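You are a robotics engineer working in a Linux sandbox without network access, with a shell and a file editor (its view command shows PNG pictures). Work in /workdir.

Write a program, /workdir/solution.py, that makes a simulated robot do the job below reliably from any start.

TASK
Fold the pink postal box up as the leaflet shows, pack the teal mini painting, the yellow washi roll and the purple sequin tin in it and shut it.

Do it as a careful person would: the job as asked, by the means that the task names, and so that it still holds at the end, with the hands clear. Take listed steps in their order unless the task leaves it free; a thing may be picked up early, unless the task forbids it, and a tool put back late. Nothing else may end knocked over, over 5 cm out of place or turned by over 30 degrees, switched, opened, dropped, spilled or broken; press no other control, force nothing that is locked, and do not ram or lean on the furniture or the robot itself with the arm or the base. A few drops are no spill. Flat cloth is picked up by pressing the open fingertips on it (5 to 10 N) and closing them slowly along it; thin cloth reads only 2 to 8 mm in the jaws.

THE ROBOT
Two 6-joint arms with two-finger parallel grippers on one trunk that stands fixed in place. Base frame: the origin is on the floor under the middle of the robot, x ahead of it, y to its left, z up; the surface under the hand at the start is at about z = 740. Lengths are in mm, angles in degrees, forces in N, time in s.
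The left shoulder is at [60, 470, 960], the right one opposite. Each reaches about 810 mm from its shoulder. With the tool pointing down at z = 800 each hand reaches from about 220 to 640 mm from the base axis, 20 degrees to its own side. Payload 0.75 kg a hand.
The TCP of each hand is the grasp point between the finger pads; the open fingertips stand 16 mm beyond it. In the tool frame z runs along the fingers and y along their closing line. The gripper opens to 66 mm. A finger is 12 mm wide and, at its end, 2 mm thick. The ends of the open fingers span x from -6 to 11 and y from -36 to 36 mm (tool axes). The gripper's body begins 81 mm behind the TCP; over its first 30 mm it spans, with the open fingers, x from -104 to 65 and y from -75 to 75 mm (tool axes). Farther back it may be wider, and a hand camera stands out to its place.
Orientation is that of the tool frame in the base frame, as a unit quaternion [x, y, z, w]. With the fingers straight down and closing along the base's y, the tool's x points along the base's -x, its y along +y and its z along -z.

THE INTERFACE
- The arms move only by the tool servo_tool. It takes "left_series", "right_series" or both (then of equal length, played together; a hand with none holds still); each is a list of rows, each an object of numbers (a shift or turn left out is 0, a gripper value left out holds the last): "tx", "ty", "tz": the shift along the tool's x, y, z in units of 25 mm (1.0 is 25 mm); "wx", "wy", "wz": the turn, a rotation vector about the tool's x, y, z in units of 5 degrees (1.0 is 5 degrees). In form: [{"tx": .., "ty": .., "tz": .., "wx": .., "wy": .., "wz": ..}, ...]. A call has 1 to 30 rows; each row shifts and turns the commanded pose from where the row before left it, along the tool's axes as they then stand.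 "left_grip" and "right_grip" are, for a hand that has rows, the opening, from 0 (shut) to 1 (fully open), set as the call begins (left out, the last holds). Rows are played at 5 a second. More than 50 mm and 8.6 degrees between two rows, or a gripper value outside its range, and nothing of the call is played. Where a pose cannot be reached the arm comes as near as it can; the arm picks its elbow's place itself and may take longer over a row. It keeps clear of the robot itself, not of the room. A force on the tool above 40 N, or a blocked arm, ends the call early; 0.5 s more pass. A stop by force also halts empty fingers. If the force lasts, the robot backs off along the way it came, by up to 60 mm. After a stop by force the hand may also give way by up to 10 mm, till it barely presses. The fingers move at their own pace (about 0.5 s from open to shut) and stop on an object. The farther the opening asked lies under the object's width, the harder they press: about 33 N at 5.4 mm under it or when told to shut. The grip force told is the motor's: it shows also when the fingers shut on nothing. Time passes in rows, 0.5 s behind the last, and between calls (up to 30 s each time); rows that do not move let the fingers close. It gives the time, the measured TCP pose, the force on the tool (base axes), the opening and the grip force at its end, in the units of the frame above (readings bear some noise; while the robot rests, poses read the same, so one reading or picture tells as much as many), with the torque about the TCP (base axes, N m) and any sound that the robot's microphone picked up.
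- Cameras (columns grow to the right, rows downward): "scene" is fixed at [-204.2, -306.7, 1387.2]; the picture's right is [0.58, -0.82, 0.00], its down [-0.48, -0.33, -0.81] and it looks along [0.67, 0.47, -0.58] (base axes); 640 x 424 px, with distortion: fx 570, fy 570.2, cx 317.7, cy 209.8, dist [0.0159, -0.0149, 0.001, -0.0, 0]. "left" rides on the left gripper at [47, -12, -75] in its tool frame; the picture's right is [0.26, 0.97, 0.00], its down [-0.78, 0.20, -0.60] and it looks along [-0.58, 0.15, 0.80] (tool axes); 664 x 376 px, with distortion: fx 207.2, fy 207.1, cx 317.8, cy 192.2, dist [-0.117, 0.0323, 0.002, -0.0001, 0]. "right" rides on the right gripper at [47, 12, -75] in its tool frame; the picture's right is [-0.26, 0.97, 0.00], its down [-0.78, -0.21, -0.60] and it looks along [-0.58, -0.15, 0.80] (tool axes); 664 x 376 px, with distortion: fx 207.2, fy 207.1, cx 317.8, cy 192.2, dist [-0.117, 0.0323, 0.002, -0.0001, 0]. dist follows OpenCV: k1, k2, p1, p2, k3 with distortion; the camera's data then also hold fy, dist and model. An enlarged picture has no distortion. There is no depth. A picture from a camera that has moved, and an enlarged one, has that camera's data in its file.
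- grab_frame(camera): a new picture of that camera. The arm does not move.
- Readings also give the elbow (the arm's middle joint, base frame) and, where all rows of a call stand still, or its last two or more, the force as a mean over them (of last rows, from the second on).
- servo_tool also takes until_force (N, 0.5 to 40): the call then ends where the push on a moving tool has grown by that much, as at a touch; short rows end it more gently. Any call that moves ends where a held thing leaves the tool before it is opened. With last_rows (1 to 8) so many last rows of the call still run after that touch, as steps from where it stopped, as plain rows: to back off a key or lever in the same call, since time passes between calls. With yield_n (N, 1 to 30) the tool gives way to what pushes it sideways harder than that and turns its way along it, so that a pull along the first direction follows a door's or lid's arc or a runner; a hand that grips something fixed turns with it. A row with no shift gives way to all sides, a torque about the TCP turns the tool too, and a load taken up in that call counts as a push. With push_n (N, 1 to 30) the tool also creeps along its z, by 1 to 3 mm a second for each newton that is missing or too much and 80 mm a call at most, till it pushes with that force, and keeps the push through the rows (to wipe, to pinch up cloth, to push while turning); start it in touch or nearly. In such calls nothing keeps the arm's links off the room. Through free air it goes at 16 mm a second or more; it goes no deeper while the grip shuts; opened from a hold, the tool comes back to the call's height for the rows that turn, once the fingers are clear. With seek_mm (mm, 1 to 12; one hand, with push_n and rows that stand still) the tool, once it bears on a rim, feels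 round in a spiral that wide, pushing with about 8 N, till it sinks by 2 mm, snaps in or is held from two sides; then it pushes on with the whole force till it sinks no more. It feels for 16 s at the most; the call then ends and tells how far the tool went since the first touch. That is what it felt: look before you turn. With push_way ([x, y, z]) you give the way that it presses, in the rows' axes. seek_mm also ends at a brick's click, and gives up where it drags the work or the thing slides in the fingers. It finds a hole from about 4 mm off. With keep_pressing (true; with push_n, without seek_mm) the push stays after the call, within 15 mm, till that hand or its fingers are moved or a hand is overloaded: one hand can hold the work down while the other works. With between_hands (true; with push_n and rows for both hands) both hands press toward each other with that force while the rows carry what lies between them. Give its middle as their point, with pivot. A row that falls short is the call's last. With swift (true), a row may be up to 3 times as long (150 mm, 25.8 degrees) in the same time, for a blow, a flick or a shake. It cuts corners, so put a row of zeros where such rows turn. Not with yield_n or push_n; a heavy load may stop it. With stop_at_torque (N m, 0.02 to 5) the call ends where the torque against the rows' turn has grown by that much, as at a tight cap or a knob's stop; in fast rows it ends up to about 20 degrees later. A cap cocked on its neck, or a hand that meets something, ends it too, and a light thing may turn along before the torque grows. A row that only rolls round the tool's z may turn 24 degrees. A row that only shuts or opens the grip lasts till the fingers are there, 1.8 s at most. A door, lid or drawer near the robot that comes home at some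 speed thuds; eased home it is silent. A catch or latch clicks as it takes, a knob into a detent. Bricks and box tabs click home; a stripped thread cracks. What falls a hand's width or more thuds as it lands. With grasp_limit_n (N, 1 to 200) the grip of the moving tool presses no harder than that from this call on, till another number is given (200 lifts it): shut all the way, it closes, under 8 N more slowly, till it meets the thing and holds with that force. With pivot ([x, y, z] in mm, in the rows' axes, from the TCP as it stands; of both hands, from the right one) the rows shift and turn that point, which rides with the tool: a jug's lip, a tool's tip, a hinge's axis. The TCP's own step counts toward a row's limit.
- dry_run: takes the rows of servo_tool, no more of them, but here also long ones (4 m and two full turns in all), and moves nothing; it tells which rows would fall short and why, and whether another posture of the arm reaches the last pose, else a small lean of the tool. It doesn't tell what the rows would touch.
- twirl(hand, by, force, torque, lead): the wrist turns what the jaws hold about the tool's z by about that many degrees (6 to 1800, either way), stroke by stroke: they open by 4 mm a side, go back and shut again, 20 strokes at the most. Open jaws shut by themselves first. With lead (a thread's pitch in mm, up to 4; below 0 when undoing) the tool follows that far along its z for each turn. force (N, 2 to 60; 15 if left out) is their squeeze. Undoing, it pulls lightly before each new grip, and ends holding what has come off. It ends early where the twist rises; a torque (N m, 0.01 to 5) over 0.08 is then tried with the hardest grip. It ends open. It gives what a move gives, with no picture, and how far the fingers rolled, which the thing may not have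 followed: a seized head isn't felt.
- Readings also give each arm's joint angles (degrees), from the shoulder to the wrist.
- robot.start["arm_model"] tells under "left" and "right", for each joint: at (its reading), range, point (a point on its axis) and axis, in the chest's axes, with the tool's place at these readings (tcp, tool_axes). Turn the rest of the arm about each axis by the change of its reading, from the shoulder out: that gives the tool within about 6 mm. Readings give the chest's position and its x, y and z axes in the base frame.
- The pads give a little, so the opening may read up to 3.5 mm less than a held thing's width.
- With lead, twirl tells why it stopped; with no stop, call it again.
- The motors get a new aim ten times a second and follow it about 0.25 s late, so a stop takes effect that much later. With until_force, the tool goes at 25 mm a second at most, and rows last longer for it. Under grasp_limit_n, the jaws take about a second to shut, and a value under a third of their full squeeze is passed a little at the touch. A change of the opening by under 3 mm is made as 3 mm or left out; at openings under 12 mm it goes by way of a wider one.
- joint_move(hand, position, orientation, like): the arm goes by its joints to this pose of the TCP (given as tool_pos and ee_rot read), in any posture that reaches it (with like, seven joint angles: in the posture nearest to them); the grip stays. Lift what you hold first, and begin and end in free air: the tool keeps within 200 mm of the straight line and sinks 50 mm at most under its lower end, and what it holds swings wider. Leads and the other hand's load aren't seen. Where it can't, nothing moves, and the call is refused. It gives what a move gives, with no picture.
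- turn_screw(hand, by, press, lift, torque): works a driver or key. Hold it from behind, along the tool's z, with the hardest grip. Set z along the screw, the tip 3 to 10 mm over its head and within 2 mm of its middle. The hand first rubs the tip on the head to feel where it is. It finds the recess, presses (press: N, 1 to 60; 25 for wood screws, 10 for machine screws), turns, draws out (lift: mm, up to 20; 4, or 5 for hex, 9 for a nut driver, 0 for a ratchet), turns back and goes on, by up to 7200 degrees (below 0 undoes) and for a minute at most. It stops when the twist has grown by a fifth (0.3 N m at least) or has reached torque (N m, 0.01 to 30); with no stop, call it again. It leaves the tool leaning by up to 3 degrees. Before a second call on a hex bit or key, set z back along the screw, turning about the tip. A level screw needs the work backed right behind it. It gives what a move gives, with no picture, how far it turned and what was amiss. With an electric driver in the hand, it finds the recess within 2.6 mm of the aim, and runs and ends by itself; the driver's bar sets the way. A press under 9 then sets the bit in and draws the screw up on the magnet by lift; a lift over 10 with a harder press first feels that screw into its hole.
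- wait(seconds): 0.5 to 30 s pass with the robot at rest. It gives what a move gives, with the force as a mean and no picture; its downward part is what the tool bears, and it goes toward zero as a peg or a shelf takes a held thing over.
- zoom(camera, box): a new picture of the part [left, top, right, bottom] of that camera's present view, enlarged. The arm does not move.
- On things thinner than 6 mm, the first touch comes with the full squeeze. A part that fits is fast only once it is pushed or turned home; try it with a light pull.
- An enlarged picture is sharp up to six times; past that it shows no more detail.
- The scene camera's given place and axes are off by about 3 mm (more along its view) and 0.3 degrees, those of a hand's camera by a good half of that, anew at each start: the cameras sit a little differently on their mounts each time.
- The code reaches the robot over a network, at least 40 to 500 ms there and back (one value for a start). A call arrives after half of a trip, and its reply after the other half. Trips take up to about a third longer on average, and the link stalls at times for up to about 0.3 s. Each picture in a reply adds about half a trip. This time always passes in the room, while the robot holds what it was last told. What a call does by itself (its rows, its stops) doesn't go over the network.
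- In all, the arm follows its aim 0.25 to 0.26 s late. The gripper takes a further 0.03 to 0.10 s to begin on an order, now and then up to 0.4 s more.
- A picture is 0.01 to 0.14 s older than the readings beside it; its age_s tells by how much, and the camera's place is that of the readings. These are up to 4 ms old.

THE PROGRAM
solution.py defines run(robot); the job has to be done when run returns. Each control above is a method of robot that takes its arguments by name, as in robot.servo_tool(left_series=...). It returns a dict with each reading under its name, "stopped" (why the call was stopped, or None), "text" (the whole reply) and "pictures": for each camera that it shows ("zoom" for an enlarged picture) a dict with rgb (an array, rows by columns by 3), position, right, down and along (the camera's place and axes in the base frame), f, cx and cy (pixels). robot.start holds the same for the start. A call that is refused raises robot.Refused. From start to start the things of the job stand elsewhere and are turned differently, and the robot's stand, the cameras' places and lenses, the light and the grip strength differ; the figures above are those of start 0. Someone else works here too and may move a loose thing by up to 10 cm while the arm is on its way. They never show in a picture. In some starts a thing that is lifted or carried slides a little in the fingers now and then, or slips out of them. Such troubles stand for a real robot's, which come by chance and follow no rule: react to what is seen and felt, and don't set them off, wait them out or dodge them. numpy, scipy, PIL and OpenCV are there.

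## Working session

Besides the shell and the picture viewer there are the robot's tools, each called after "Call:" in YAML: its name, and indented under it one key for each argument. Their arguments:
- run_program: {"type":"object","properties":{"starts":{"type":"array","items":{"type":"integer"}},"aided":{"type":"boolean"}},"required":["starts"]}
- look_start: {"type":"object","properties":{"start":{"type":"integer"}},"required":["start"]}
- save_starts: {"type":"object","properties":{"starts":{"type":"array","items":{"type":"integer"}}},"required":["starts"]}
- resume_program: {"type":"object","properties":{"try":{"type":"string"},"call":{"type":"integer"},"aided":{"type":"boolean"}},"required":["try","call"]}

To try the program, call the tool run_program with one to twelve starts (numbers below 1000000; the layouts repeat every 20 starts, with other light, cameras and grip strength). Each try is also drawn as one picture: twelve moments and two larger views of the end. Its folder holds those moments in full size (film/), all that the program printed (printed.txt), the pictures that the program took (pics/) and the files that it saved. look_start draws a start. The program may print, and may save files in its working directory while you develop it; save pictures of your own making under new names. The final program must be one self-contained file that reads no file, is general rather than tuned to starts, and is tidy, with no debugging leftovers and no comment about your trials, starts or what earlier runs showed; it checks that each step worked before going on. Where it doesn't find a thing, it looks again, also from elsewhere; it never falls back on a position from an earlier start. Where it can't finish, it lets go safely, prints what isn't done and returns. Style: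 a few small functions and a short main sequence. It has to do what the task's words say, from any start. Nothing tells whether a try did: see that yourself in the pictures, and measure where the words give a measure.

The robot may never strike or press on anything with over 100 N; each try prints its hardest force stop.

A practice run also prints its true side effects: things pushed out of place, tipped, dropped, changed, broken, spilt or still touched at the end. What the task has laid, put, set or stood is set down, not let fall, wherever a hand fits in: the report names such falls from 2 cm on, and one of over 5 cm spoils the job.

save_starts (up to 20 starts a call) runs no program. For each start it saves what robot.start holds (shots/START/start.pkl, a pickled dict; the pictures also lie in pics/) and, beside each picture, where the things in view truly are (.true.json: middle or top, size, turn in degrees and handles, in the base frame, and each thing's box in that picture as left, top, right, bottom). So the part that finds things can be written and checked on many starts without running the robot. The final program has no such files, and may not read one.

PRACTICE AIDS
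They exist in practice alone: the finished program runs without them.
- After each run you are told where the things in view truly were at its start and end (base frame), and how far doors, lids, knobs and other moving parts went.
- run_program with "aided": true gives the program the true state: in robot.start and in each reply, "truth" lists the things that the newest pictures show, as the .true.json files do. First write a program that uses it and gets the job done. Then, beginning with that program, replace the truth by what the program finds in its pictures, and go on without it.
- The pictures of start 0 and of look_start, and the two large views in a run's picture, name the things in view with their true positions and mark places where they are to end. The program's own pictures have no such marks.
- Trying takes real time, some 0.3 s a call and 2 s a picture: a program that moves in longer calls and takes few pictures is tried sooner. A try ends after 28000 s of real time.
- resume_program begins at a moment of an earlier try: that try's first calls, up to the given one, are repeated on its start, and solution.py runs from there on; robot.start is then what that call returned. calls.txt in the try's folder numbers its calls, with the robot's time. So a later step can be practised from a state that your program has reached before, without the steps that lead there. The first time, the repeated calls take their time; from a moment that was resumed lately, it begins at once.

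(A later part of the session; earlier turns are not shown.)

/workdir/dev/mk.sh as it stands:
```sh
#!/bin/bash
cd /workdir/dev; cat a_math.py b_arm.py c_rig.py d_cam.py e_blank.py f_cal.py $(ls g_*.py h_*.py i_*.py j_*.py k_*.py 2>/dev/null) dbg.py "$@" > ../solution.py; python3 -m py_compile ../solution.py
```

View /tmp/o.png

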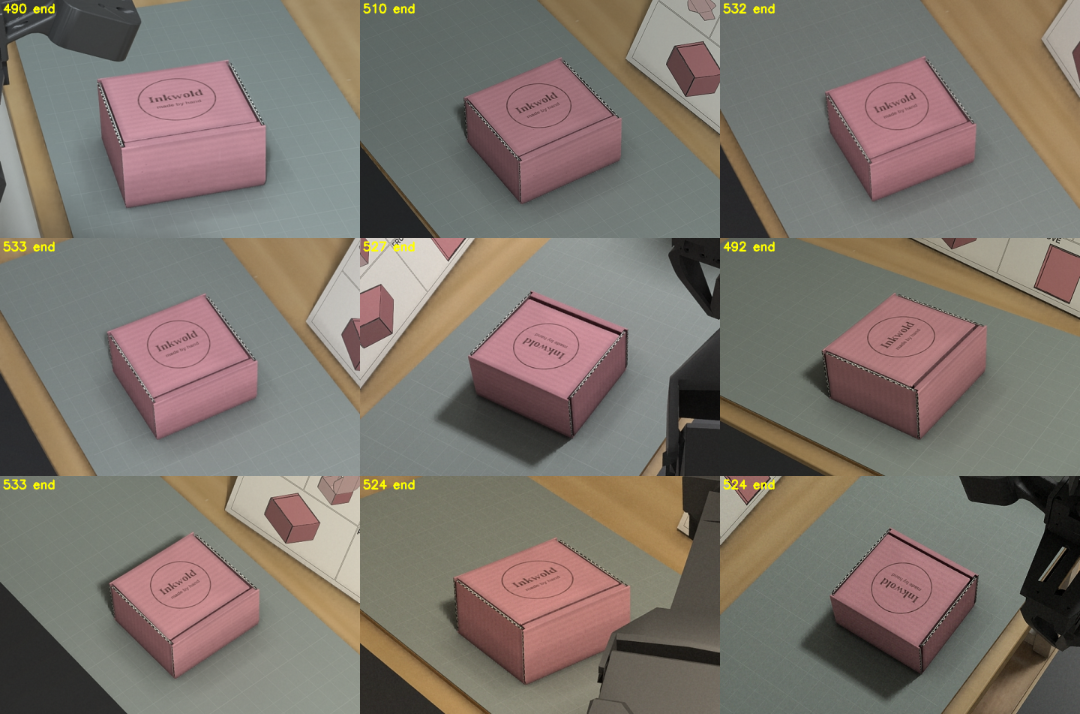

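```bash
cd /workdir/src && ls -la && cat mk.sh && wc -l [a-m]_*.py
```

```text
total 184
drwxr-xr-x 2 agent agent  4096 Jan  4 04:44 .
drwxr-xr-x 9 agent agent  4096 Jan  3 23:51 ..
-rw-r--r-- 1 agent agent  4872 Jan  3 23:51 a_math.py
-rw-r--r-- 1 agent agent  7499 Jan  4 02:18 b_arm.py
-rw-r--r-- 1 agent agent  6565 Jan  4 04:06 c_rig.py
-rw-r--r-- 1 agent agent  6172 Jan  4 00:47 d_box.py
-rw-r--r-- 1 agent agent 10466 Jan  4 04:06 dbg.py
-rw-r--r-- 1 agent agent  1724 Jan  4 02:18 dry.py
-rw-r--r-- 1 agent agent   154 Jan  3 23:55 dryall.sh
-rw-r--r-- 1 agent agent  9890 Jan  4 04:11 e_see.py
-rw-r--r-- 1 agent agent   251 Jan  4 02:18 ed.py
-rw-r--r-- 1 agent agent  4192 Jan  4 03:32 f_cal.py
-rw-r--r-- 1 agent agent  3376 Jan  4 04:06 g_things.py
-rw-r--r-- 1 agent agent 15423 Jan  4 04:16 h_tray.py
-rw-r--r-- 1 agent agent   710 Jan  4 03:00 hist.py
-rw-r--r-- 1 agent agent  6303 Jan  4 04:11 i_lid.py
-rw-r--r-- 1 agent agent   498 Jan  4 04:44 inbox.py
-rw-r--r-- 1 agent agent  7477 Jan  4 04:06 j_pack.py
-rw-r--r-- 1 agent agent   959 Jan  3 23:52 ld.py
-rwxr-xr-x 1 agent agent   460 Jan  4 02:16 lg
-rw-r--r-- 1 agent agent  1759 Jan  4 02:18 m_main.py
-rwxr-xr-x 1 agent agent   243 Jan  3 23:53 mk.sh
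-rw-r--r-- 1 agent agent   540 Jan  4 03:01 moved.py
-rw-r--r-- 1 agent agent  1397 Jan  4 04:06 reg.py
-rw-r--r-- 1 agent agent   929 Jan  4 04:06 relook.py
-rw-r--r-- 1 agent agent  1145 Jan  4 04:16 t1.py
-rw-r--r-- 1 agent agent   774 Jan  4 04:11 t2.py
-rw-r--r-- 1 agent agent  1762 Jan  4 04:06 t3.py
-rw-r--r-- 1 agent agent  1707 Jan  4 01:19 x1.py
-rw-r--r-- 1 agent agent   935 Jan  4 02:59 x2.py
-rw-r--r-- 1 agent agent  4454 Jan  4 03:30 zfake.py
#!/bin/bash
# mk.sh final | mk.sh 'settings'
cd /workdir/src
if [ "$1" = final ]; then cat [a-m]_*.py > ../solution.py; else (cat [a-m]_*.py dbg.py; echo "$1"; [ -n "$2" ] && cat "$2") > ../solution.py; fi
python3 -m py_compile ../solution.py
  144 a_math.py
  140 b_arm.py
  125 c_rig.py
  126 d_box.py
  184 e_see.py
   83 f_cal.py
   66 g_things.py
  341 h_tray.py
  153 i_lid.py
  157 j_pack.py
   46 m_main.py
 1565 total
```

```bash
cd /workdir/src && cat a_math.py b_arm.py c_rig.py d_box.py
```

```text
"""Folds the pink postal box, packs the three things in it and shuts it."""
import contextlib
import copy
import re

import cv2
import numpy as np
from scipy.optimize import least_squares
from scipy.spatial.transform import Rotation

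X, Y, Z = np.eye(3)


class Failed(Exception):
    """A step could not be done."""


# ---------------------------------------------------------------- geometry

def V(*values):
    return np.array(values, float)


def unit(v):
    return np.asarray(v, float) / np.linalg.norm(v)


def cos(deg):
    return np.cos(np.radians(deg))


def sin(deg):
    return np.sin(np.radians(deg))


def Rx(a):
    return np.array([[1, 0, 0], [0, cos(a), -sin(a)], [0, sin(a), cos(a)]])


def Ry(a):
    return np.array([[cos(a), 0, sin(a)], [0, 1, 0], [-sin(a), 0, cos(a)]])


def Rz(a):
    return np.array([[cos(a), -sin(a), 0], [sin(a), cos(a), 0], [0, 0, 1]])


def turn(vector):
    """The rotation matrix of a rotation vector in degrees."""
    return cv2.Rodrigues(np.radians(np.asarray(vector, float)))[0]


def turn_of(R):
    return np.degrees(Rotation.from_matrix(R).as_rotvec())


def between(a, b, step, swing):
    """Poses from a (left out) to b, at most step mm and swing degrees apart."""
    w = turn_of(a[1].T @ b[1])
    n = int(max(1, np.ceil(np.linalg.norm(b[0] - a[0]) / step), np.ceil(np.linalg.norm(w) / swing)))
    return [(a[0] + (b[0] - a[0]) * k / n, a[1] @ turn(w * k / n)) for k in range(1, n + 1)]


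def glide(*keys, count=8):
    """Numbers, or rows of numbers, that go evenly from key to key; the first key is left out."""
    return [row for a, b in zip(keys, keys[1:]) for row in np.linspace(a, b, count + 1)[1:]]


def raised(pose, height):
    return pose[0] + height * Z, pose[1]


def drawn_back(pose, distance):
    return pose[0] - distance * pose[1][:, 2], pose[1]


def closing(way, lean=0.0, tilt=0.0):
    """Tool axes: fingers down with y along way, then the tips swung by lean toward y and by tilt toward x."""
    return np.column_stack([np.cross(way, -Z), way, -Z]) @ Rx(-lean) @ Ry(tilt)


def pointing(heading, tilt, spin):
    """Tool axes: fingers down and turned by spin, then tilted so that they point toward heading."""
    return turn(tilt * V(sin(heading), -cos(heading), 0)) @ Rz(spin) @ closing(Y)


# -------------------------------------------------------------- kinematics

SHOULDER = {"left": V(60, 470, 960), "right": V(60, -470, 960)}
UPPER_ARM, FOREARM, HAND, TIP = V(60, 0, 300), 300.0, 199.7, 16.0
JOINT_LOW, JOINT_HIGH = V(-175, -104, 2, -175, -105, -175), V(175, 70, 178, 175, 126, 175)


def links(hand, q):
    """Elbow, wrist, TCP and tool axes at the joint angles q."""
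    upper = Rz(q[0]) @ Ry(q[1])
    fore = upper @ Ry(q[2])
    R = fore @ Rz(q[3]) @ Ry(q[4]) @ Rz(q[5])
    elbow = SHOULDER[hand] + upper @ UPPER_ARM
    wrist = elbow + FOREARM * fore[:, 2]
    return elbow, wrist, wrist + HAND * R[:, 2], R


def forward(hand, q):
    return links(hand, q)[2:]


def inverse(hand, p, R, like=None):
    """Joint angles (elbow up) for a TCP pose; out of reach, those of the stretched arm."""
    d = p - HAND * R[:, 2] - SHOULDER[hand]
    upper, bend = np.linalg.norm(UPPER_ARM), np.degrees(np.arctan2(UPPER_ARM[0], UPPER_ARM[2]))
    span = min(np.linalg.norm(d), upper + FOREARM - 0.01)
    base = np.degrees(np.arctan2(d[1], d[0]))
    elbow = np.degrees(np.arccos((span ** 2 - upper ** 2 - FOREARM ** 2) / (2 * upper * FOREARM)))
    lift = np.degrees(np.arccos(unit(d)[2]) - np.arccos((span ** 2 + upper ** 2 - FOREARM ** 2) / (2 * span * upper)))
    M = (Rz(base) @ Ry(lift + elbow)).T @ R
    roll, pitch, spin = np.degrees([np.arctan2(M[1, 2], M[0, 2]), np.arccos(np.clip(M[2, 2], -1, 1)),
                                    np.arctan2(M[2, 1], -M[2, 0])])
    q = V(base, lift - bend, elbow + bend, roll, pitch, spin)
    if like is None:
        return q
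    flipped = V(*q[:3], roll % 360 - 180, -pitch, spin % 360 - 180)
    return min(q, flipped, key=lambda c: np.abs(c - like).sum())


def weight_on(hand, q):
    """Rough torque (N m) of the arm's own weight at each joint."""
    elbow, wrist, _, R = links(hand, q)
    out = V(cos(q[0]), sin(q[0]), 0)
    tool = 0.9 * 9.81e-3 * (R @ V(-8, 0, 85))
    fore = (Rz(q[0]) @ Ry(q[1] + q[2]))
    at_elbow = (tool + 1.3 * 9.81e-3 * (wrist - elbow)) @ out
    at_shoulder = at_elbow + 2.1 * 9.81e-3 * (elbow - SHOULDER[hand]) @ out
    moment = V(-tool[1], tool[0], 0)
    return V(0, at_shoulder, at_elbow, moment @ fore[:, 2], moment @ (fore @ Rz(q[3]))[:, 1], 0)


def push_torques(hand, q, force):
    """Torque (N m) at each joint while the fingertips push with this force."""
    def work(q):
        p, R = forward(hand, q)
        return (p + TIP * R[:, 2]) @ force / 1000

    return (V(*[work(q + 0.01 * step) for step in np.eye(6)]) - work(q)) / np.radians(0.01) if any(force) else np.zeros(6)


# -------------------------------------------------------------------- arms

# Errors of the readings: joint zeros, joint scales, sag under weight, base shift, base tilt, camera mount.
ERROR_MEAN = np.r_[np.zeros(6), -0.4, -0.6, -0.45, 0, 0, 0, 0, 0, -0.18, -0.2, -0.1, 0, np.zeros(11)]
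ERROR_SPREAD = np.r_[2, 2, 2, 4, 4, 4, [0.3] * 6, 0.01, 0.05, 0.08, 0.2, 0.2, 0.01, 10, 10, 5, 0.2, 0.2,
                     [1.5] * 3, [0.2] * 3]
MID_POSTURE = {"left": V(-40, 25, 100, 0, 55, -40), "right": V(55, 40, 75, 0, 55, 55)}
FRICTION = V(0.15, 1.1, 0.55, 0.25, 0.25, 0.25)
STIFFNESS = V(130, 200, 240, 60, 100, 30)


def hand_balls(pose, width):
    """Balls (x, y, z, radius) that together take in the hand."""
    balls = V(*[(0, side * (width / 2 + 0.22 * depth), -depth, 7 + 0.28 * depth) for side in (1, -1) for depth in (6, 22, 42, 68)],
              (0, 52, -102, 36), (0, -52, -102, 36), (42, 0, -100, 32), (-84, 0, -133, 40), (-35, 0, -130, 40),
              (0, 0, -140, 45), (0, 0, -190, 50))
    return np.column_stack([pose[0] + balls[:, :3] @ pose[1].T, balls[:, 3]])


class Arm:
    """One arm: maps readings to true poses, and true poses to commands that make up for joint friction."""

    def __init__(self, name):
        self.name = name
        self.error = ERROR_MEAN.copy()
        self.q = None
        self.command, self.command_known = None, False
        self.lean = np.zeros(6)
        self.lags = []
        self.lag_fit = np.column_stack([np.zeros(6), np.zeros(6), FRICTION, np.zeros(6)])
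        self.mid_weight = weight_on(name, MID_POSTURE[name])

    def read(self, reply):
        p, R = V(*reply[self.name + "_tool_pos"]), Rotation.from_quat(reply[self.name + "_ee_rot"]).as_matrix()
        like = np.delete(V(*reply[self.name + "_joint angles"]), 2)
        if self.name == "left":
            like *= V(-1, 1, 1, -1, 1, -1)
        self.q = inverse(self.name, p, R, like)
        self.width = reply[self.name + "_width"]

    def joint_error(self, q, error):
        return (error[:6] + error[6:12] * (q - MID_POSTURE[self.name]) / 100
                + error[12:18] * (weight_on(self.name, q) - self.mid_weight))

    def true_pose(self, q=None, error=None):
        """The fingertips' true place and the tool's true axes at the readings q."""
        q = self.q if q is None else q
        error = self.error if error is None else error
        p, R = forward(self.name, q + self.joint_error(q, error))
        tilt, shoulder = turn([*error[21:23], 0]), SHOULDER[self.name]
        return shoulder + error[18:21] + tilt @ (p + TIP * R[:, 2] - shoulder), tilt @ R

    def joints_for(self, pose, like=None):
        """The readings at which the fingertips truly have this pose."""
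        tilt, shoulder = turn([*self.error[21:23], 0]), SHOULDER[self.name]
        R = tilt.T @ pose[1]
        q = inverse(self.name, shoulder + tilt.T @ (pose[0] - shoulder - self.error[18:21]) - TIP * R[:, 2], R, like)
        return q - self.joint_error(q - self.joint_error(q, self.error), self.error)

    def margin(self, poses):
        """The least angle that any joint has left to its end on a path; the stretched elbow counts as an end."""
        q, least = None, np.inf
        for pose in poses:
            q = self.joints_for(pose, q)
            least = min(least, *(q - JOINT_LOW), *(JOINT_HIGH - q), q[2] - 14)
        return least

    def balls(self, q):
        elbow, wrist, _, _ = links(self.name, q)
        limbs = [(*centre + self.error[18:21], 58) for centre in glide(SHOULDER[self.name], elbow, wrist)]
        return np.vstack([limbs, hand_balls(self.true_pose(q), self.width)])

    def lag_terms(self, q, lean):
        load = weight_on(self.name, q) - self.mid_weight
        return np.column_stack([np.ones(6), load, lean, lean * load * V(0, 1, 1, 0, 0, 0)])

    def lag(self, q, lean):
        """By how much each joint trails its command when it was last driven the way of lean."""
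        return np.sum(self.lag_fit * self.lag_terms(q, lean), axis=1)

    def learn_lag(self, before):
        """Refits the lag after a move through free air, trusting recent moves most."""
        lag = inverse(self.name, *self.command, self.q) - self.q
        slid = (np.abs(self.lean) > 0.99) & (np.abs(self.q - before) > 0.08)
        self.lags = self.lags[-60:] + [(self.lag_terms(self.q, self.lean), lag, slid, self.q)]
        terms, lags, used, places = (np.array(column) for column in zip(*self.lags))
        weights = used / (0.08 + 0.004 * np.abs(places - self.q).max(axis=1))[:, None]
        for j in range(6):
            prior = 1 / V(0.5, 0.15, 0.3 * FRICTION[j] + 0.05, 0.05)
            A = np.vstack([terms[:, j] * weights[:, j, None], np.diag(prior)])
            b = np.r_[lags[:, j] * weights[:, j], prior * V(0, 0, FRICTION[j], 0)]
            self.lag_fit[j] = np.linalg.lstsq(A, b, rcond=None)[0]

    def commands(self, poses, press=0, way=-Z):
        """The commands that take the fingertips through these true poses, pressing down with press newtons."""
        aims, at = [], self.q
        for pose, force in zip(poses, np.broadcast_to(press, len(poses))):
            q = self.joints_for(pose, at)
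            drive = np.abs(q - at) > 0.04
            torque = push_torques(self.name, q, force * way)
            self.lean = np.where(drive, np.sign(q - at), np.where(np.abs(torque) > 0.3, np.sign(torque), self.lean))
            at = np.where(drive, q, at)
            aims.append(forward(self.name, q + self.lag(q, self.lean) + np.degrees(torque / STIFFNESS)))
        return [aim for a, b in zip([self.command] + aims, aims) for aim in between(a, b, 48, 8.4)]

    def row_toward(self, aim):
        p, R = between(self.command, aim, 49, 8.5)[0]
        shift, spin = self.command[1].T @ (p - self.command[0]), turn_of(self.command[1].T @ R)
        self.command = p, R
        return dict(zip(("tx", "ty", "tz", "wx", "wy", "wz"), map(float, [*shift / 25, *spin / 5])))

    def halted(self):
        """After a stop the robot itself sets the command, to about the one that holds the arm where it is."""
        self.command, self.command_known = forward(self.name, self.q + self.lag(self.q, np.zeros(6))), False

    def true_view(self, view, q=None, error=None):
        """A hand camera's view with the camera where it truly is."""
        q = self.q if q is None else q
        error = self.error if error is None else error
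        (read_p, read_R), (tip, R) = forward(self.name, q), self.true_pose(q, error)
        mount = read_R.T @ (view.place - read_p) - TIP * Z + error[23:26]
        return view.at(tip + R @ mount, R @ turn(error[26:29]) @ read_R.T @ view.axes)

    def calibrate(self, sightings):
        """Fits the reading errors to (readings, view as told, view as it truly was, covariance) tuples."""
        floor = np.diag(V(0.4, 0.4, 0.4, 0.1, 0.1, 0.1) ** 2)
        weights = [np.linalg.inv(np.linalg.cholesky(cov + floor)) for *_, cov in sightings]

        def misfit(error):
            parts = [(error - ERROR_MEAN) / ERROR_SPREAD]
            for (q, told, real, _), weight in zip(sightings, weights):
                view = self.true_view(told, q, error)
                parts.append(weight @ np.r_[view.place - real.place, turn_of(view.axes @ real.axes.T)])
            return np.concatenate(parts)

        fit = least_squares(misfit, self.error, loss="soft_l1", f_scale=2.0, x_scale=ERROR_SPREAD)
        self.error = fit.x
        return np.sqrt(np.mean(fit.fun[len(fit.x):] ** 2))


RESTS = {"left": [(270, 490, 1080), (340, 540, 1020), (230, 560, 1080), (230, 380, 1080), (420, 560, 1020), (150, 300, 1080)],
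         "right": [(270, -400, 1080), (330, -470, 1000), (230, -330, 1080), (310, -600, 1000), (160, -260, 1060), (200, -680, 1020)]}
OPEN, FIRM = 66.0, 200


class Rig:
    """The robot, moved in true poses of the fingertips, and what it knows of the box."""

    def __init__(self, robot):
        self.robot = robot
        self.arms = {name: Arm(name) for name in SHOULDER}
        self.box = self.home = None
        self.packed, self.heard = set(), ""
        self.gains = {camera: white_balance(data["rgb"]) for camera, data in robot.start["pictures"].items()}
        self.scene, self.scene_error = View(robot.start["pictures"]["scene"]), np.zeros(6)
        self.note(robot.start)
        self.rest = {hand: self.rest_pose(hand) for hand in RESTS}

    def rest_pose(self, hand):
        """The resting pose in which an arm hides the least of the table from the scene camera."""
        arm, rays = self.arms[hand], grid(range(220, 640, 20), range(-330, 560, 20), [BOARD_Z]) - self.scene.place
        poses = [(V(*point), closing(Y)) for point in RESTS[hand]]
        hidden = [self.scene.blocked(rays, arm.balls(arm.joints_for(pose)) + (0, 0, 0, 12)).sum() for pose in poses]
        return poses[np.argmin(hidden + 8 * np.arange(len(poses)))]

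    def note(self, reply):
        self.reply = reply
        self.heard += "".join(re.findall("heard.*", reply.get("text", "")))
        for arm in self.arms.values():
            arm.read(reply)

    def pose(self, hand):
        return self.arms[hand].true_pose()

    def swing(self, hand, pose):
        """A move by the joints through free air, after which the commanded pose is known exactly."""
        arm = self.arms[hand]
        p, R = forward(hand, arm.joints_for(pose))
        self.note(self.robot.joint_move(hand=hand, position=p.tolist(), like=list(self.reply[hand + "_joint angles"]),
                                        orientation=Rotation.from_matrix(R).as_quat().tolist()))
        arm.command, arm.command_known = (p, R), True
        self.check_stop()

    def check_stop(self):
        if self.reply["stopped"] or "out of reach" in self.reply["text"]:
            for arm in self.arms.values():
                arm.halted()
            raise Failed(self.reply["stopped"] or "a pose was out of reach")

    def play(self, paths, press=0, way=-Z, width=None, slips=0, **options):
        """Runs the hands through their lists of poses together; the jaws may lose their load slips times."""
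        grips = {} if width is None else {hand + "_grip": float(min(1, width / OPEN)) for hand in paths}
        aims = {hand: self.arms[hand].commands(poses, press, way) for hand, poses in paths.items()}
        done, count = 0, max(map(len, aims.values()))
        while done < count:
            rows, held = range(done, min(done + 30, count)), {hand: [arm.command] for hand, arm in self.arms.items()}
            series = {hand + "_series": [self.arms[hand].row_toward(a[:row + 1][-1]) for row in rows] for hand, a in aims.items()}
            self.note(self.robot.servo_tool(**series, **grips, **options))
            try:
                self.check_stop()
                done += len(rows)
            except Failed as stop:
                if "left the tool" not in str(stop) or not slips:
                    raise
                done += min(int(re.search(r"\d+", "%s 30" % stop).group()), len(rows)) - 1
                aims, slips, options = {**held, **aims}, slips - 1, {}

    def follow(self, hand, poses, **options):
        self.play({hand: poses}, **options)

    def move(self, hand, *poses, step=20, swing=6, **options):
        """Straight lines through the poses."""
        path = [self.pose(hand)]
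        for pose in poses:
            path += between(path[-1], pose, step, swing)
        self.follow(hand, path[1:], **options)

    def travel(self, hand, pose, height=880, **options):
        """Rises to a clear height, goes over by the joints and comes down to a pose in free air."""
        arm, (here, R) = self.arms[hand], self.pose(hand)
        first, last = (V(*here[:2], max(here[2], height)), R), (V(*pose[0][:2], max(pose[0][2], height)), pose[1])
        if not arm.command_known:
            self.move(hand, first)
            self.swing(hand, first)
        before, a, b = arm.q, arm.joints_for(first, arm.q), arm.joints_for(last)
        count = int(max(np.abs(b - a).sum() / 12, np.linalg.norm(last[0] - first[0]) / 35)) + 1
        over = [(first[0] + s * (last[0] - first[0]), arm.true_pose(a + s * (b - a))[1]) for s in glide(0, 1, count=count)]
        self.follow(hand, between(self.pose(hand), first, 25, 8) + over + between(last, pose, 20, 8), **options)
        arm.learn_lag(before)

    def park(self, hand, height=880, **options):
        if np.linalg.norm(self.pose(hand)[0] - self.rest[hand][0]) > 30:
            self.travel(hand, self.rest[hand], height, **options)

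    def grip(self, hand, width, **options):
        self.note(self.robot.servo_tool(**{hand + "_series": [{}] * 2, hand + "_grip": float(min(1, width / OPEN))}, **options))
        self.check_stop()

    def check_width(self, hand, low, high, what):
        if not low < self.arms[hand].width < high:
            raise Failed("%s is not in the %s hand" % (what, hand))

    def wait(self, seconds):
        self.note(self.robot.wait(seconds=seconds))

    def picture(self, camera):
        """A new picture, with the camera where the robot says that it is."""
        return View(self.robot.grab_frame(camera=camera)["pictures"][camera], self.gains[camera])

    def true_view(self, camera, told):
        """A view with the camera where it truly is and the arms before it blanked out."""
        view = told.nudged(self.scene_error) if camera == "scene" else self.arms[camera].true_view(told)
        return view.without(np.vstack([arm.balls(arm.q) for arm in self.arms.values() if arm.name != camera]))

    def view(self, camera):
        return self.true_view(camera, self.picture(camera))

    def close_up(self, points):
        """An enlarged scene view that takes in these points."""
        pixels = self.scene.project(points)
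        low, high = np.maximum(np.nanmin(pixels, 0), 0), np.minimum(np.nanmax(pixels, 0), self.scene.rgb.shape[1::-1])
        reply = self.robot.zoom(camera="scene", box=[int(edge) for edge in (*low, *high)])
        return self.true_view("scene", View(reply["pictures"]["zoom"], self.gains["scene"]))


# ----------------------------------------------------------------- the box

# Box frame: origin on the board under the middle of the floor panel; x away from the robot, y toward the lid.
BOARD_Z, CARD = 748.0, 3.0
SIGN = {"near": -1, "far": 1, "front": -1, "back": 1}


def panel_table():
    """Each panel's parent, a point of its crease, the way it extends from there, and its outline, all lying flat."""
    def mirrored(*half):
        return [*half, *((-x, y) for x, y in half[::-1])]

    panels = {"floor": (None, (0, -66.5), Y, mirrored((71.5, -66.5), (71.5, 66.5))),
              "front": ("floor", (0, -66.5), -Y, mirrored((73, -66.5), (73, -137))),
              "top": ("front", (0, -136.5), -Y, mirrored((69, -137), (68.7, -143.5))),
              "inner": ("top", (0, -143.5), -Y, mirrored((68.7, -143.5), (65.8, -211), (56.5, -211), (54.5, -214),
                                                         (24, -214), (22, -211))),
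              "back": ("floor", (0, 66.5), Y, mirrored((71.5, 66.5), (71.5, 137.2))),
              "lid": ("back", (0, 137.2), Y, mirrored((67.8, 137.2), (67.8, 260.2))),
              "flap": ("lid", (0, 260.2), Y, mirrored((62.3, 260.2), (50.7, 322)))}
    wall = V((71.5, -63.7), (141.3, -63.7), (141.3, 63.7), (71.5, 63.7))
    ear = V((74.7, 63.7), (139.5, 63.7), (139.5, 103.3), (129.5, 123.2), (74.7, 123.2))
    wing = V((67.8, 143.7), (79, 146), (92.5, 154), (104, 167), (117, 186), (129, 211.5), (129, 229.2), (67.8, 253.3))
    for side in ("near", "far"):
        s = SIGN[side]
        panels[side + " side"] = ("floor", (71.5 * s, 0), s * X, wall * (s, 1))
        panels[side + " wing"] = ("lid", (67.5 * s, 0), s * X, wing * (s, 1))
        for end in ("front", "back"):
            panels["%s %s ear" % (side, end)] = (side + " side", (0, 63.5 * SIGN[end]), SIGN[end] * Y, ear * (s, SIGN[end]))
    return panels


PANELS = panel_table()


def panel_chart():
    chart = np.full((600, 320), -1, np.int16)
    for number, panel in enumerate(PANELS.values()):
        cv2.fillPoly(chart, [np.round(V(*panel[3]) + (160, 240)).astype(np.int32)], number)
    return chart


def panel_at(points):
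    """The number of the panel that each point of the flat blank lies on, or -1."""
    cells = np.clip(np.nan_to_num(points[..., :2]) + (160.5, 240.5), 0, (319, 599)).astype(int)
    return CHART[cells[..., 1], cells[..., 0]]


def rim_table():
    """Points along all panels' edges: their panels' numbers, their places on the flat blank and the way out there."""
    rows = []
    for number, panel in enumerate(PANELS.values()):
        corners = np.column_stack([panel[3], np.zeros(len(panel[3]))])
        sides = np.roll(corners, -1, 0) - corners
        sense = np.sign(np.cross(corners, sides).sum())
        for corner, side, length in zip(corners, sides, np.linalg.norm(sides, axis=1)):
            for s in np.linspace(2.5, length - 2.5, int(length / 4)) if length > 9 else []:
                rows.append((number, corner + side * s / length, sense * np.cross(side / length, Z)))
    return [np.array(column) for column in zip(*rows)]


CHART = panel_chart()
RIM_PANEL, RIM, RIM_OUT = rim_table()


class Box:
    """Where the box is (x, y, yaw) and how far each crease is folded; the floor's angle tips the whole box."""

    def __init__(self, spot, angles=None):
        self.spot, self.angles = V(*spot), {**dict.fromkeys(PANELS, 0.0), **(angles or {})}
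        self.frames = {None: (V(*spot[:2], BOARD_Z), Rz(spot[2]))}
        for name, (parent, crease, out, _) in PANELS.items():
            shift, R = self.frames[parent]
            crease, fold = V(*crease, CARD / 2), turn(self.angles[name] * V(out[1], -out[0], 0))
            self.frames[name] = shift + R @ (crease - fold @ crease), R @ fold
        self.shifts, self.turns = (np.array(column) for column in zip(*map(self.frames.get, PANELS)))

    def folded(self, angles):
        return Box(self.spot, {**self.angles, **angles})

    def moved(self, x, y):
        return Box((x, y, 0), self.angles)

    def shifted(self, shift):
        return Box(self.spot + V(*shift[:2], 0), self.angles)

    def toward(self, angles, step):
        """The box's states on the way to these fold angles."""
        first, last = V(*map(self.angles.get, angles)), V(*angles.values())
        count = int(np.abs(last - first).max() / step) + 1
        return [self.folded(dict(zip(angles, row))) for row in glide(first, last, count=count)]

    def at(self, points, name=None):
        """Where points of a panel, given as on the flat blank, are in the base frame."""
        shift, R = self.frames[name]
        return np.asarray(points, float) @ R.T + shift

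    def local(self, points):
        shift, R = self.frames[None]
        return (points - shift) @ R

    def pose(self, point, R, finger=(0, 0, 0), name=None):
        """The pose that puts a point of the tool (from between the fingertips) at a point of the box or of a panel."""
        R = Rz(self.spot[2]) @ R
        return self.at(point, name) - R @ V(*finger), R

    def pinch(self, name, point, toward, face=1):
        """The pose with the fingertips on both faces of a panel at a point, pointing along it as told."""
        R = self.frames[name][1]
        y, z = face * R[:, 2], R @ unit(toward)
        return self.at((*point, CARD / 2)[:3], name), np.column_stack([np.cross(y, z), y, z])

    def rim(self, eye, offset=0):
        """The rim points of the panels' faces that are turned to the eye."""
        inner_face = np.sum((eye - self.shifts) * self.turns[:, :, 2], axis=1) > CARD / 2
        flat = RIM + offset + np.outer(inner_face[RIM_PANEL], CARD * Z)
        return np.einsum("nij,nj->ni", self.turns[RIM_PANEL], flat) + self.shifts[RIM_PANEL]

    def meets(self, eye, rays):
        """Which of these rays from the eye meet the card."""
        start, rays = np.einsum("pi,pij->pj", eye - self.shifts, self.turns)[:, None], rays @ self.turns
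        reach = (CARD / 2 - start[..., 2]) / (rays[..., 2] + 1e-12)
        on_panel = panel_at(start + reach[..., None] * rays) == np.arange(len(PANELS))[:, None]
        return np.any(on_panel & (reach > 0), axis=0)
```

```bash
cd /workdir/src && cat e_see.py f_cal.py g_things.py m_main.py
```

```text
# ---------------------------------------------------------------- pictures

def white_balance(rgb):
    """Gains that take out a camera's colour cast; the darkest part of its picture is the grey robot."""
    pixels = cv2.blur(rgb.astype(np.float32), (7, 7)).reshape(-1, 3) + 0.5
    dark = pixels[np.argsort(pixels.sum(axis=1))[len(pixels) // 50:len(pixels) // 7]]
    return (V(1.03, 1, 0.94) / np.median(dark / dark[:, 1:2], axis=0)) ** 0.7


def colour_maps(rgb):
    """Per-pixel measures: 'card' (1 on pink, -1 on all else, 0 on the robot), 'rose' and a mask for each thing."""
    r, g, b = cv2.GaussianBlur(rgb.astype(np.float32), (0, 0), 0.7).transpose(2, 0, 1) + 4
    red, blue, total = np.log(r / g), np.log(b / g), r + g + b
    pink = (red + blue > 0.12) & (red > 0.08) & (blue < red) & (blue > -0.15) & (r - g > 12)
    dark = cv2.morphologyEx(((total < 200) & ~pink).astype(np.uint8), cv2.MORPH_OPEN, np.ones((6, 6)))
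    robot = cv2.dilate(dark, np.ones((3, 3))) > 0
    maps = {"card": np.where(robot, 0, 2.0 * pink - 1), "rose": np.where(robot, np.nan, r + b - 2 * g),
            "teal mini painting": (red < -0.3) & (np.abs(blue) < 0.25) & (g - r > 12),
            "yellow washi roll": (blue < -0.5) & (red > -0.1) & (red < -0.45 * blue) & (g - b > 20),
            "purple sequin tin": (blue > 0.27) & (red > 0.1) & (blue > red) & (b - g > 14)}
    return {name: values.astype(np.float32) for name, values in maps.items()}


class View:
    """A picture with its camera's pose."""

    def __init__(self, data, gains=1):
        self.rgb, self.maps = data["rgb"], colour_maps(data["rgb"] * gains)
        self.place = V(*data["position"])
        self.axes = np.column_stack([data["right"], data["down"], data["along"]])
        self.focal, self.centre = V(data["f"], data.get("fy") or data["f"]), V(data["cx"], data["cy"])
        self.dist = np.zeros(5) if data.get("dist") is None else V(*data["dist"])

    def at(self, place, axes):
        """The same picture with another pose of the camera."""
        other = copy.copy(self)
        other.place, other.axes = place, axes
        return other

    def nudged(self, x):
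        return self.at(self.place + x[:3], turn(x[3:6]) @ self.axes)

    def project(self, points):
        """Pixels of points; NaN for points far outside the field of view."""
        d = (np.asarray(points, float) - self.place) @ self.axes
        depth = np.where(np.linalg.norm(d, axis=-1) < 2.6 * d[..., 2], d[..., 2], np.nan)
        x, y = d[..., 0] / depth, d[..., 1] / depth
        k1, k2, p1, p2, k3 = self.dist
        r2 = x * x + y * y
        gain = 1 + r2 * (k1 + r2 * (k2 + r2 * k3))
        return self.centre + self.focal * np.stack([x * gain + 2 * p1 * x * y + p2 * (r2 + 2 * x * x),
                                                    y * gain + p1 * (r2 + 2 * y * y) + 2 * p2 * x * y], -1)

    def rays(self, pixels):
        flat = cv2.undistortPoints(((pixels - self.centre) / self.focal)[:, None], np.eye(3), self.dist)[:, 0]
        return np.column_stack([flat, np.ones(len(flat))]) @ self.axes.T

    def blocked(self, rays, balls):
        offsets = balls[:, :3] - self.place
        along = rays @ offsets.T / np.linalg.norm(rays, axis=1)[:, None]
        return np.any((along > 0) & (np.sum(offsets ** 2, axis=1) - along ** 2 < balls[:, 3] ** 2), axis=1)

    def without(self, balls):
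        """Marks what is not pink behind these balls as unknown."""
        rows, columns = self.rgb.shape[:2]
        hidden = self.blocked(self.rays(grid(range(2, rows, 4), range(2, columns, 4))[:, ::-1]), balls)
        hidden = cv2.resize(hidden.reshape(len(range(2, rows, 4)), -1).astype(np.uint8), (columns, rows)) > 0
        self.maps["card"][hidden & (self.maps["card"] < 0)] = 0
        return self

    def sample(self, name, pixels):
        """A map's values at these pixels; NaN outside the picture."""
        flat = np.nan_to_num(pixels.reshape(-1, 2), nan=-99).astype(np.float32)
        grid = np.vstack([flat, np.zeros((512 - len(flat) % 512, 2), np.float32)]).reshape(-1, 512, 2)
        values = cv2.remap(self.maps[name], grid[..., 0], grid[..., 1], cv2.INTER_LINEAR, borderValue=np.nan)
        return values.ravel()[:len(flat)].reshape(pixels.shape[:-1])


def grid(*ranges):
    return np.stack(np.meshgrid(*ranges, indexing="ij"), -1).reshape(-1, len(ranges)).astype(float)


# ---------------------------------------------------------- seeing the box

def free_rim(view, box):
    """Which rim points have no card behind or before them."""
    return ~box.meets(view.place, box.rim(view.place, 6 * RIM_OUT) - view.place)


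def rim_edges(view, box, reach):
    """Finds the box's outline within reach pixels of where it should be: (rim numbers, pixels, pixel normals)."""
    here = view.project(box.rim(view.place))
    along = view.project(box.rim(view.place, np.cross(Z, RIM_OUT))) - here
    normal = along[:, ::-1] * V(1, -1) / np.linalg.norm(along, axis=1)[:, None]
    normal *= np.sign(np.sum(normal * (view.project(box.rim(view.place, RIM_OUT)) - here), axis=1))[:, None]
    steps = np.arange(-reach - 2, reach + 2.1, 0.5)
    profile = view.sample("rose", here[:, None] + steps[None, :, None] * normal[:, None])
    fall = np.nan_to_num(profile[:, :-4] - profile[:, 4:])
    peak, row = fall[:, 1:-1].argmax(axis=1) + 1, np.arange(len(here))
    a, b, c = fall[row, peak - 1], fall[row, peak], fall[row, peak + 1]
    found = here + (steps[peak + 2] + 0.25 * (a - c) / np.minimum(a - 2 * b + c, -1e-3))[:, None] * normal
    good = (free_rim(view, box) & (b > 8) & (a > 0) & (c > 0) & (view.sample("card", found - 3 * normal) > 0.5)
            & (view.sample("card", found + 5 * normal) < -0.5))
    return row[good], found[good], normal[good]


def fit_rim(model, x, spread, noise, reaches=(14, 8, 5, 4, 3, 3)):
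    """Fits x, where model(x) gives views and a box, to the box's outline; returns x and its covariance."""
    def misfit(x):
        views, box = model(x)
        return np.nan_to_num(np.concatenate([np.sum((view.project(box.rim(view.place)[rows]) - found) * normal, axis=1)
                                             for view, (rows, found, normal) in zip(views, edges)]))

    for reach in reaches:
        views, box = model(x)
        edges = [rim_edges(view, box, reach) for view in views]
        errors, change = misfit(x), np.zeros(len(x))
        slopes = np.column_stack([(misfit(x + 0.01 * step) - errors) / 0.01 for step in np.eye(len(x))])
        for _ in range(10):
            weighted = slopes.T / (1 + ((errors + slopes @ change) / max(0.6, reach / 6)) ** 2) / noise ** 2
            covariance = np.linalg.inv(weighted @ slopes + np.diag(spread ** -2.0))
            change = -covariance @ (weighted @ errors + x / spread ** 2)
        x = x + change
    if len(errors) < 40 or np.mean(np.abs(misfit(x)) < 0.7 + noise) < 0.65:
        raise Failed("the box was not found in the pictures")
    return x, covariance


def match_silhouette(views, box, loose):
    """Shifts the box and swings its loose panels till it covers as much pink, and as little else, as it can."""
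    pixels = [grid(range(4, view.rgb.shape[1], 9), range(4, view.rgb.shape[0], 9)) for view in views]
    sights = [(view.place, view.rays(p), np.nan_to_num(view.sample("card", p))) for view, p in zip(views, pixels)]
    units, axes = V(1, 1, 0.2, *[0.6] * len(loose)), np.eye(3 + len(loose))

    def changed(x):
        x = units * x
        return Box(box.spot + x[:3], {**box.angles, **{name: box.angles[name] + d for name, d in zip(loose, x[3:])}})

    def score(x):
        guess = changed(x)
        return sum(card[guess.meets(eye, rays)].sum() for eye, rays, card in sights) - 0.1 * np.abs(x).sum()

    def climb(x, ways):
        for sizes in ((10, 25, 50, 90), (8, 20, 45), (5, 14), (3, 8)):
            for way in ways:
                x = max([x] + [x + sign * size * way for size in sizes for sign in (1, -1)], key=score)
        return x

    others = [V(0, 0, 0, *[(angle - box.angles[name]) / 0.6 for name in loose]) for angle in (0, 52, 90)]
    shifts, swings = list(axes[:3]), [*axes[3:], *(axes[3:-1] / 2 - 0.8 * axes[4:])]
    return changed(max(climb(0 * units, swings + shifts), climb(max([0 * units] + others, key=score), shifts + swings), key=score))


def fit_box(views, box, loose):
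    """The box as a scene view and hand views show it; panels that are not loose are near their expected angles."""
    box = match_silhouette(views, box, loose)
    folds = [10 if name in loose else 0.1 if name == "floor" else 1.5 for name in PANELS]
    doubt = [V(1, 1, 1, 0.03, 0.03, 0.03)] + [V(2, 2, 2, 0.4, 0.4, 0.4)] * (len(views) - 1)

    def model(x):
        shift, swing, *nudges = np.split(x, [3, *range(3 + len(PANELS), len(x), 6)])
        return ([view.nudged(nudge) for view, nudge in zip(views, nudges)],
                Box(box.spot + shift, {name: box.angles[name] + d for name, d in zip(PANELS, swing)}))

    spread = np.concatenate([V(10, 10, 4), folds, *doubt])
    return model(fit_rim(model, np.zeros(len(spread)), spread, 1.5)[0])[1]


def look(rig, *loose):
    """Brings the box's place and its folds up to date from all cameras; the left arm makes way for the scene camera."""
    views, rim, arm = [rig.view("left"), rig.view("right")], rig.box.rim(rig.scene.place), rig.arms["left"]
    if rig.scene.blocked(rim - rig.scene.place, arm.balls(arm.q)).mean() > 0.2:
        rig.park("left")
    around = rim[::8, None] + grid((-30, 30), (-30, 30), (-20, 30))
    rig.box = fit_box([rig.close_up(around.reshape(-1, 3)), *views], rig.box, loose)


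def look_over(rig, *loose):
    """Looks at the box with the left hand's camera above it."""
    point = (0, 340, 230) if rig.box.angles["back"] > 10 else (0, 170, 150)
    rig.travel("left", rig.box.pose(point, closing(X)), BOARD_Z + point[2] - 30, width=OPEN)
    look(rig, *loose)


# ------------------------------------------------------------- calibration

SURVEY = {"left": [(-70, 200, 110, -90, 10, -10), (20, 150, 80, -20, 15, -80), (30, 40, 80, -30, 20, -20),
                   (-40, -60, 90, -90, 35, -60), (-100, -60, 80, -80, 20, 30), (-110, 60, 100, -120, 30, -100),
                   (-60, 60, 130, -70, 0, 50), (0, -100, 90, -70, 30, 0), (-30, 230, 80, -90, 30, -120)],
          "right": [(-70, -220, 110, 90, 15, 0), (10, -230, 80, 60, 30, 80), (-100, -150, 90, 90, 25, -20),
                    (-30, -150, 90, 90, 45, 120), (-40, -130, 110, 50, 25, 50), (-110, -200, 70, 110, 30, 60),
                    (20, -190, 100, 30, 35, 130), (-30, -80, 80, 80, 35, 10), (-100, 20, 90, 90, 40, 70)]}


def blank_in(view):
    """The flat blank as one view shows it."""
    flat = grid(range(-140, 141, 14), range(-210, 321, 14), [BOARD_Z + CARD])
    spots = grid(range(200, 700, 10), range(-250, 600, 10), [0])
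    pink = np.nansum(view.sample("card", view.project(spots[:, None] + flat[panel_at(flat) >= 0])), axis=1)
    rough = match_silhouette([view], Box(spots[pink.argmax()]), ()).spot
    return Box(rough + fit_rim(lambda x: ([view], Box(rough + x)), np.zeros(3), V(30, 30, 10), 0.7, (6, 4, 3))[0])


def camera_fix(view, blank):
    """The shift and turn that put a hand camera where the blank's rim shows it to be, and their covariance."""
    inside, outside = (blank.rim(view.place, gap * RIM_OUT)[free_rim(view, blank)] for gap in (-8, 8))

    def score(x):
        guess = view.nudged(x)
        return np.sum((view.sample("card", guess.project(inside)) > 0) & (view.sample("card", guess.project(outside)) < 0))

    start = max((np.r_[0, 0, 0, view.axes @ spin] for spin in grid(range(-8, 9), range(-8, 9), (-4, 0, 4))), key=score)
    return fit_rim(lambda x: ([view.nudged(x)], blank), start, V(30, 30, 30, 10, 10, 10), 0.5)


def spot_blank(rig):
    """The blank as the scene camera shows it; failing that, the left hand looks where to enlarge that picture."""
    with contextlib.suppress(Failed):
        return blank_in(rig.view("scene"))
    for y in (250, 100, 400):
        rig.swing("left", (V(330, y, 1080), closing(Y)))
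        view = rig.view("left")
        rig.swing("left", rig.rest["left"])
        with contextlib.suppress(Failed):
            return blank_in(rig.close_up(blank_in(view).at(grid((-200, 200), (-270, 380), [0]))))
    raise Failed("the flat box was not found")


def find_box(rig):
    """Finds the flat blank and fits the scene camera's pose to it."""
    for hand in rig.arms:
        rig.swing(hand, rig.rest[hand])
    rig.scene_error = np.zeros(6)
    blank = spot_blank(rig)
    views = rig.view("scene"), rig.close_up(blank.at(grid((-150, 150), (-220, 330), [0])))
    rig.scene_error = fit_rim(lambda x: ([view.nudged(x) for view in views], blank), np.zeros(6),
                              V(3, 3, 3, 0.3, 0.3, 0.3), 1.0, (4, 3))[0]
    rig.box = rig.home = blank


def calibrate(rig, hand):
    """Looks at the blank from several postures and works out where the hand truly is."""
    arm, sightings = rig.arms[hand], []
    for x, y, z, heading, tilt, spin in SURVEY[hand]:
        tip, R = rig.box.at((x, y, z)), pointing(heading, tilt, spin)
        nearer = unit((SHOULDER[hand] - tip) * V(1, 1, 0))
        poses = [(np.maximum(tip, (310, -np.inf, 0)) + distance * nearer, R) for distance in range(0, 120, 10)]
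        for pose in [p for p in poses if arm.margin([p]) > 14 and arm.joints_for(p)[4] > 15][:1]:
            rig.travel(hand, pose, 0, width=OPEN)
            told = rig.picture(hand)
            with contextlib.suppress(Failed):
                fix, covariance = camera_fix(arm.true_view(told), rig.box)
                sightings.append((arm.q, told, arm.true_view(told).nudged(fix), covariance))
                if len(sightings) == 2:
                    arm.calibrate(sightings)
    if len(sightings) < 5 or arm.calibrate(sightings) > 3:
        arm.error = ERROR_MEAN.copy()
        raise Failed("the %s hand's pictures of the blank do not agree" % hand)
    rig.park(hand, 950)


def get_bearings(rig):
    find_box(rig)
    for hand in rig.arms:
        calibrate(rig, hand)


# ------------------------------------------------------- seeing the things

# Width between the jaws and length of each thing; those with equal measures are round.
THINGS = {"teal mini painting": (50, 70), "yellow washi roll": (42, 42), "purple sequin tin": (39, 39)}
THING_HEIGHT = 16.0


def is_round(name):
    return len(set(THINGS[name])) == 1


def coloured_corners(name, place):
    """The corners of the coloured part of a thing whose middle and yaw are place; of the painting, its face."""
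    corners = (V(*[(cos(a), sin(a), z) for a, z in grid(range(0, 360, 15), (-1, 1))]) if is_round(name)
               else grid((-0.97, 0.97), (-0.97, 0.97), [1]))
    return corners * V(*THINGS[name], THING_HEIGHT) / 2 @ Rz(place[3]).T + place[:3]


def spot_thing(rig, views, name):
    """A thing's rough middle on the table, or None."""
    xs, ys = range(190, 720, 3), range(int(rig.home.spot[1]) - 570, int(rig.home.spot[1]) + 420, 3)
    ground = grid(xs, ys, [BOARD_Z + 12])
    top = np.max([np.nan_to_num(view.sample(name, view.project(ground))) for view in views], axis=0).reshape(len(xs), -1)
    score = cv2.GaussianBlur(top, (0, 0), 6) - 2 * cv2.GaussianBlur(top, (0, 0), 22)
    return V(*ground[score.argmax(), :2], BOARD_Z + THING_HEIGHT / 2) if score.max() > 0.13 else None


def spot_things(rig, names):
    """The things' rough middles; the hands look about for those that the scene camera does not show."""
    views, lookouts = [rig.view("scene")], [("right", 300, -150), ("right", 400, -60), ("right", 270, -300),
                                            ("left", 280, 200), ("left", 380, 60), ("left", 330, 400)]
    while True:
        middles = {name: spot_thing(rig, views, name) for name in names}
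        missing = [name for name in names if middles[name] is None]
        if not missing:
            return middles
        if not lookouts:
            raise Failed("the %s was not found" % missing[0])
        hand, x, y = lookouts.pop(0)
        rig.travel(hand, (V(x, y, 1000), closing(Y)), 1000, width=OPEN)
        views.append(rig.view(hand))
        rig.park(hand)


def fit_thing(view, name, middle):
    """A thing's middle and yaw, from the extent of its colour in all directions of a close view."""
    ways = V(*[(cos(a), sin(a)) for a in range(0, 360, 10)]).T
    mask = cv2.morphologyEx(view.maps[name].astype(np.uint8), cv2.MORPH_CLOSE, np.ones((9, 9)))
    count, labels, stats, centres = cv2.connectedComponentsWithStats(cv2.morphologyEx(mask, cv2.MORPH_OPEN, np.ones((3, 3))))
    rays = view.rays(np.nan_to_num(centres))
    reach = (middle[2] - view.place[2]) / rays[:, 2]
    spots = view.place + reach[:, None] * rays
    near = (np.linalg.norm(spots - middle, axis=1) < 70) & (np.arange(count) > 0)
    areas = near * stats[:, cv2.CC_STAT_AREA] * (reach / view.focal[0]) ** 2
    if areas.sum() < 500:
        raise Failed("the %s is not where it was" % name)
    extent = (np.argwhere(areas[labels] > areas.max() / 8)[:, ::-1] @ ways).max(axis=0) + 0.5

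    def misfit(place):
        outline = (view.project(coloured_corners(name, place)) @ ways).max(axis=0)
        return np.nan_to_num(np.r_[outline - extent, [(place[2] - middle[2]) / 4] * 8], nan=99)

    fits = [least_squares(misfit, V(*spots[areas.argmax()], yaw), loss="soft_l1") for yaw in (0, 45, 90, 135)]
    return min(fits, key=lambda fit: fit.cost).x


# ------------------------------------------------------------ main sequence

def let_go(rig):
    """Opens both hands a little, draws them back and takes them to their resting poses."""
    for hand, arm in rig.arms.items():
        for _ in range(3):
            with contextlib.suppress(Failed, rig.robot.Refused):
                if rig.pose(hand)[0][2] < 1000:
                    release(rig, hand, max(arm.width + 6, 24))
                rig.park(hand, 960, grasp_limit_n=FIRM)
                break


def attempt(rig, step, *details):
    """Runs a step, from a fresh look again where it fails; tells whether it worked."""
    for _ in range(4):
        try:
            step(rig, *details)
            return True
        except (Failed, rig.robot.Refused) as trouble:
            print("%s: %s" % (" ".join((step.__name__, *details)), trouble))
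            let_go(rig)
    return False


def start_sides(rig):
    for side in ("far", "near") if rig.home.spot[0] < 385 else ("near", "far"):
        start_side(rig, side)


STEPS = [(get_bearings,), (start_sides,), (crease_side, "near"), (crease_side, "far"),
         (fold_ear, "near", "front"), (fold_ear, "far", "front"), (fold_ear, "far", "back"), (fold_ear, "near", "back"),
         (raise_front,), (bring_forward,), (roll_front,), (fold_back,), (fold_wing, "near"), (fold_wing, "far"),
         (fold_flap,), (bring_back,), *((pack, name) for name in THINGS), (shut_lid,)]


def run(robot):
    rig = Rig(robot)
    for number, step in enumerate(STEPS):
        if not attempt(rig, *step):
            print("Not done:", ", ".join(" ".join((work.__name__, *details)) for work, *details in STEPS[number:]))
            return
    let_go(rig)
    print("The box is folded, packed and shut.")
```

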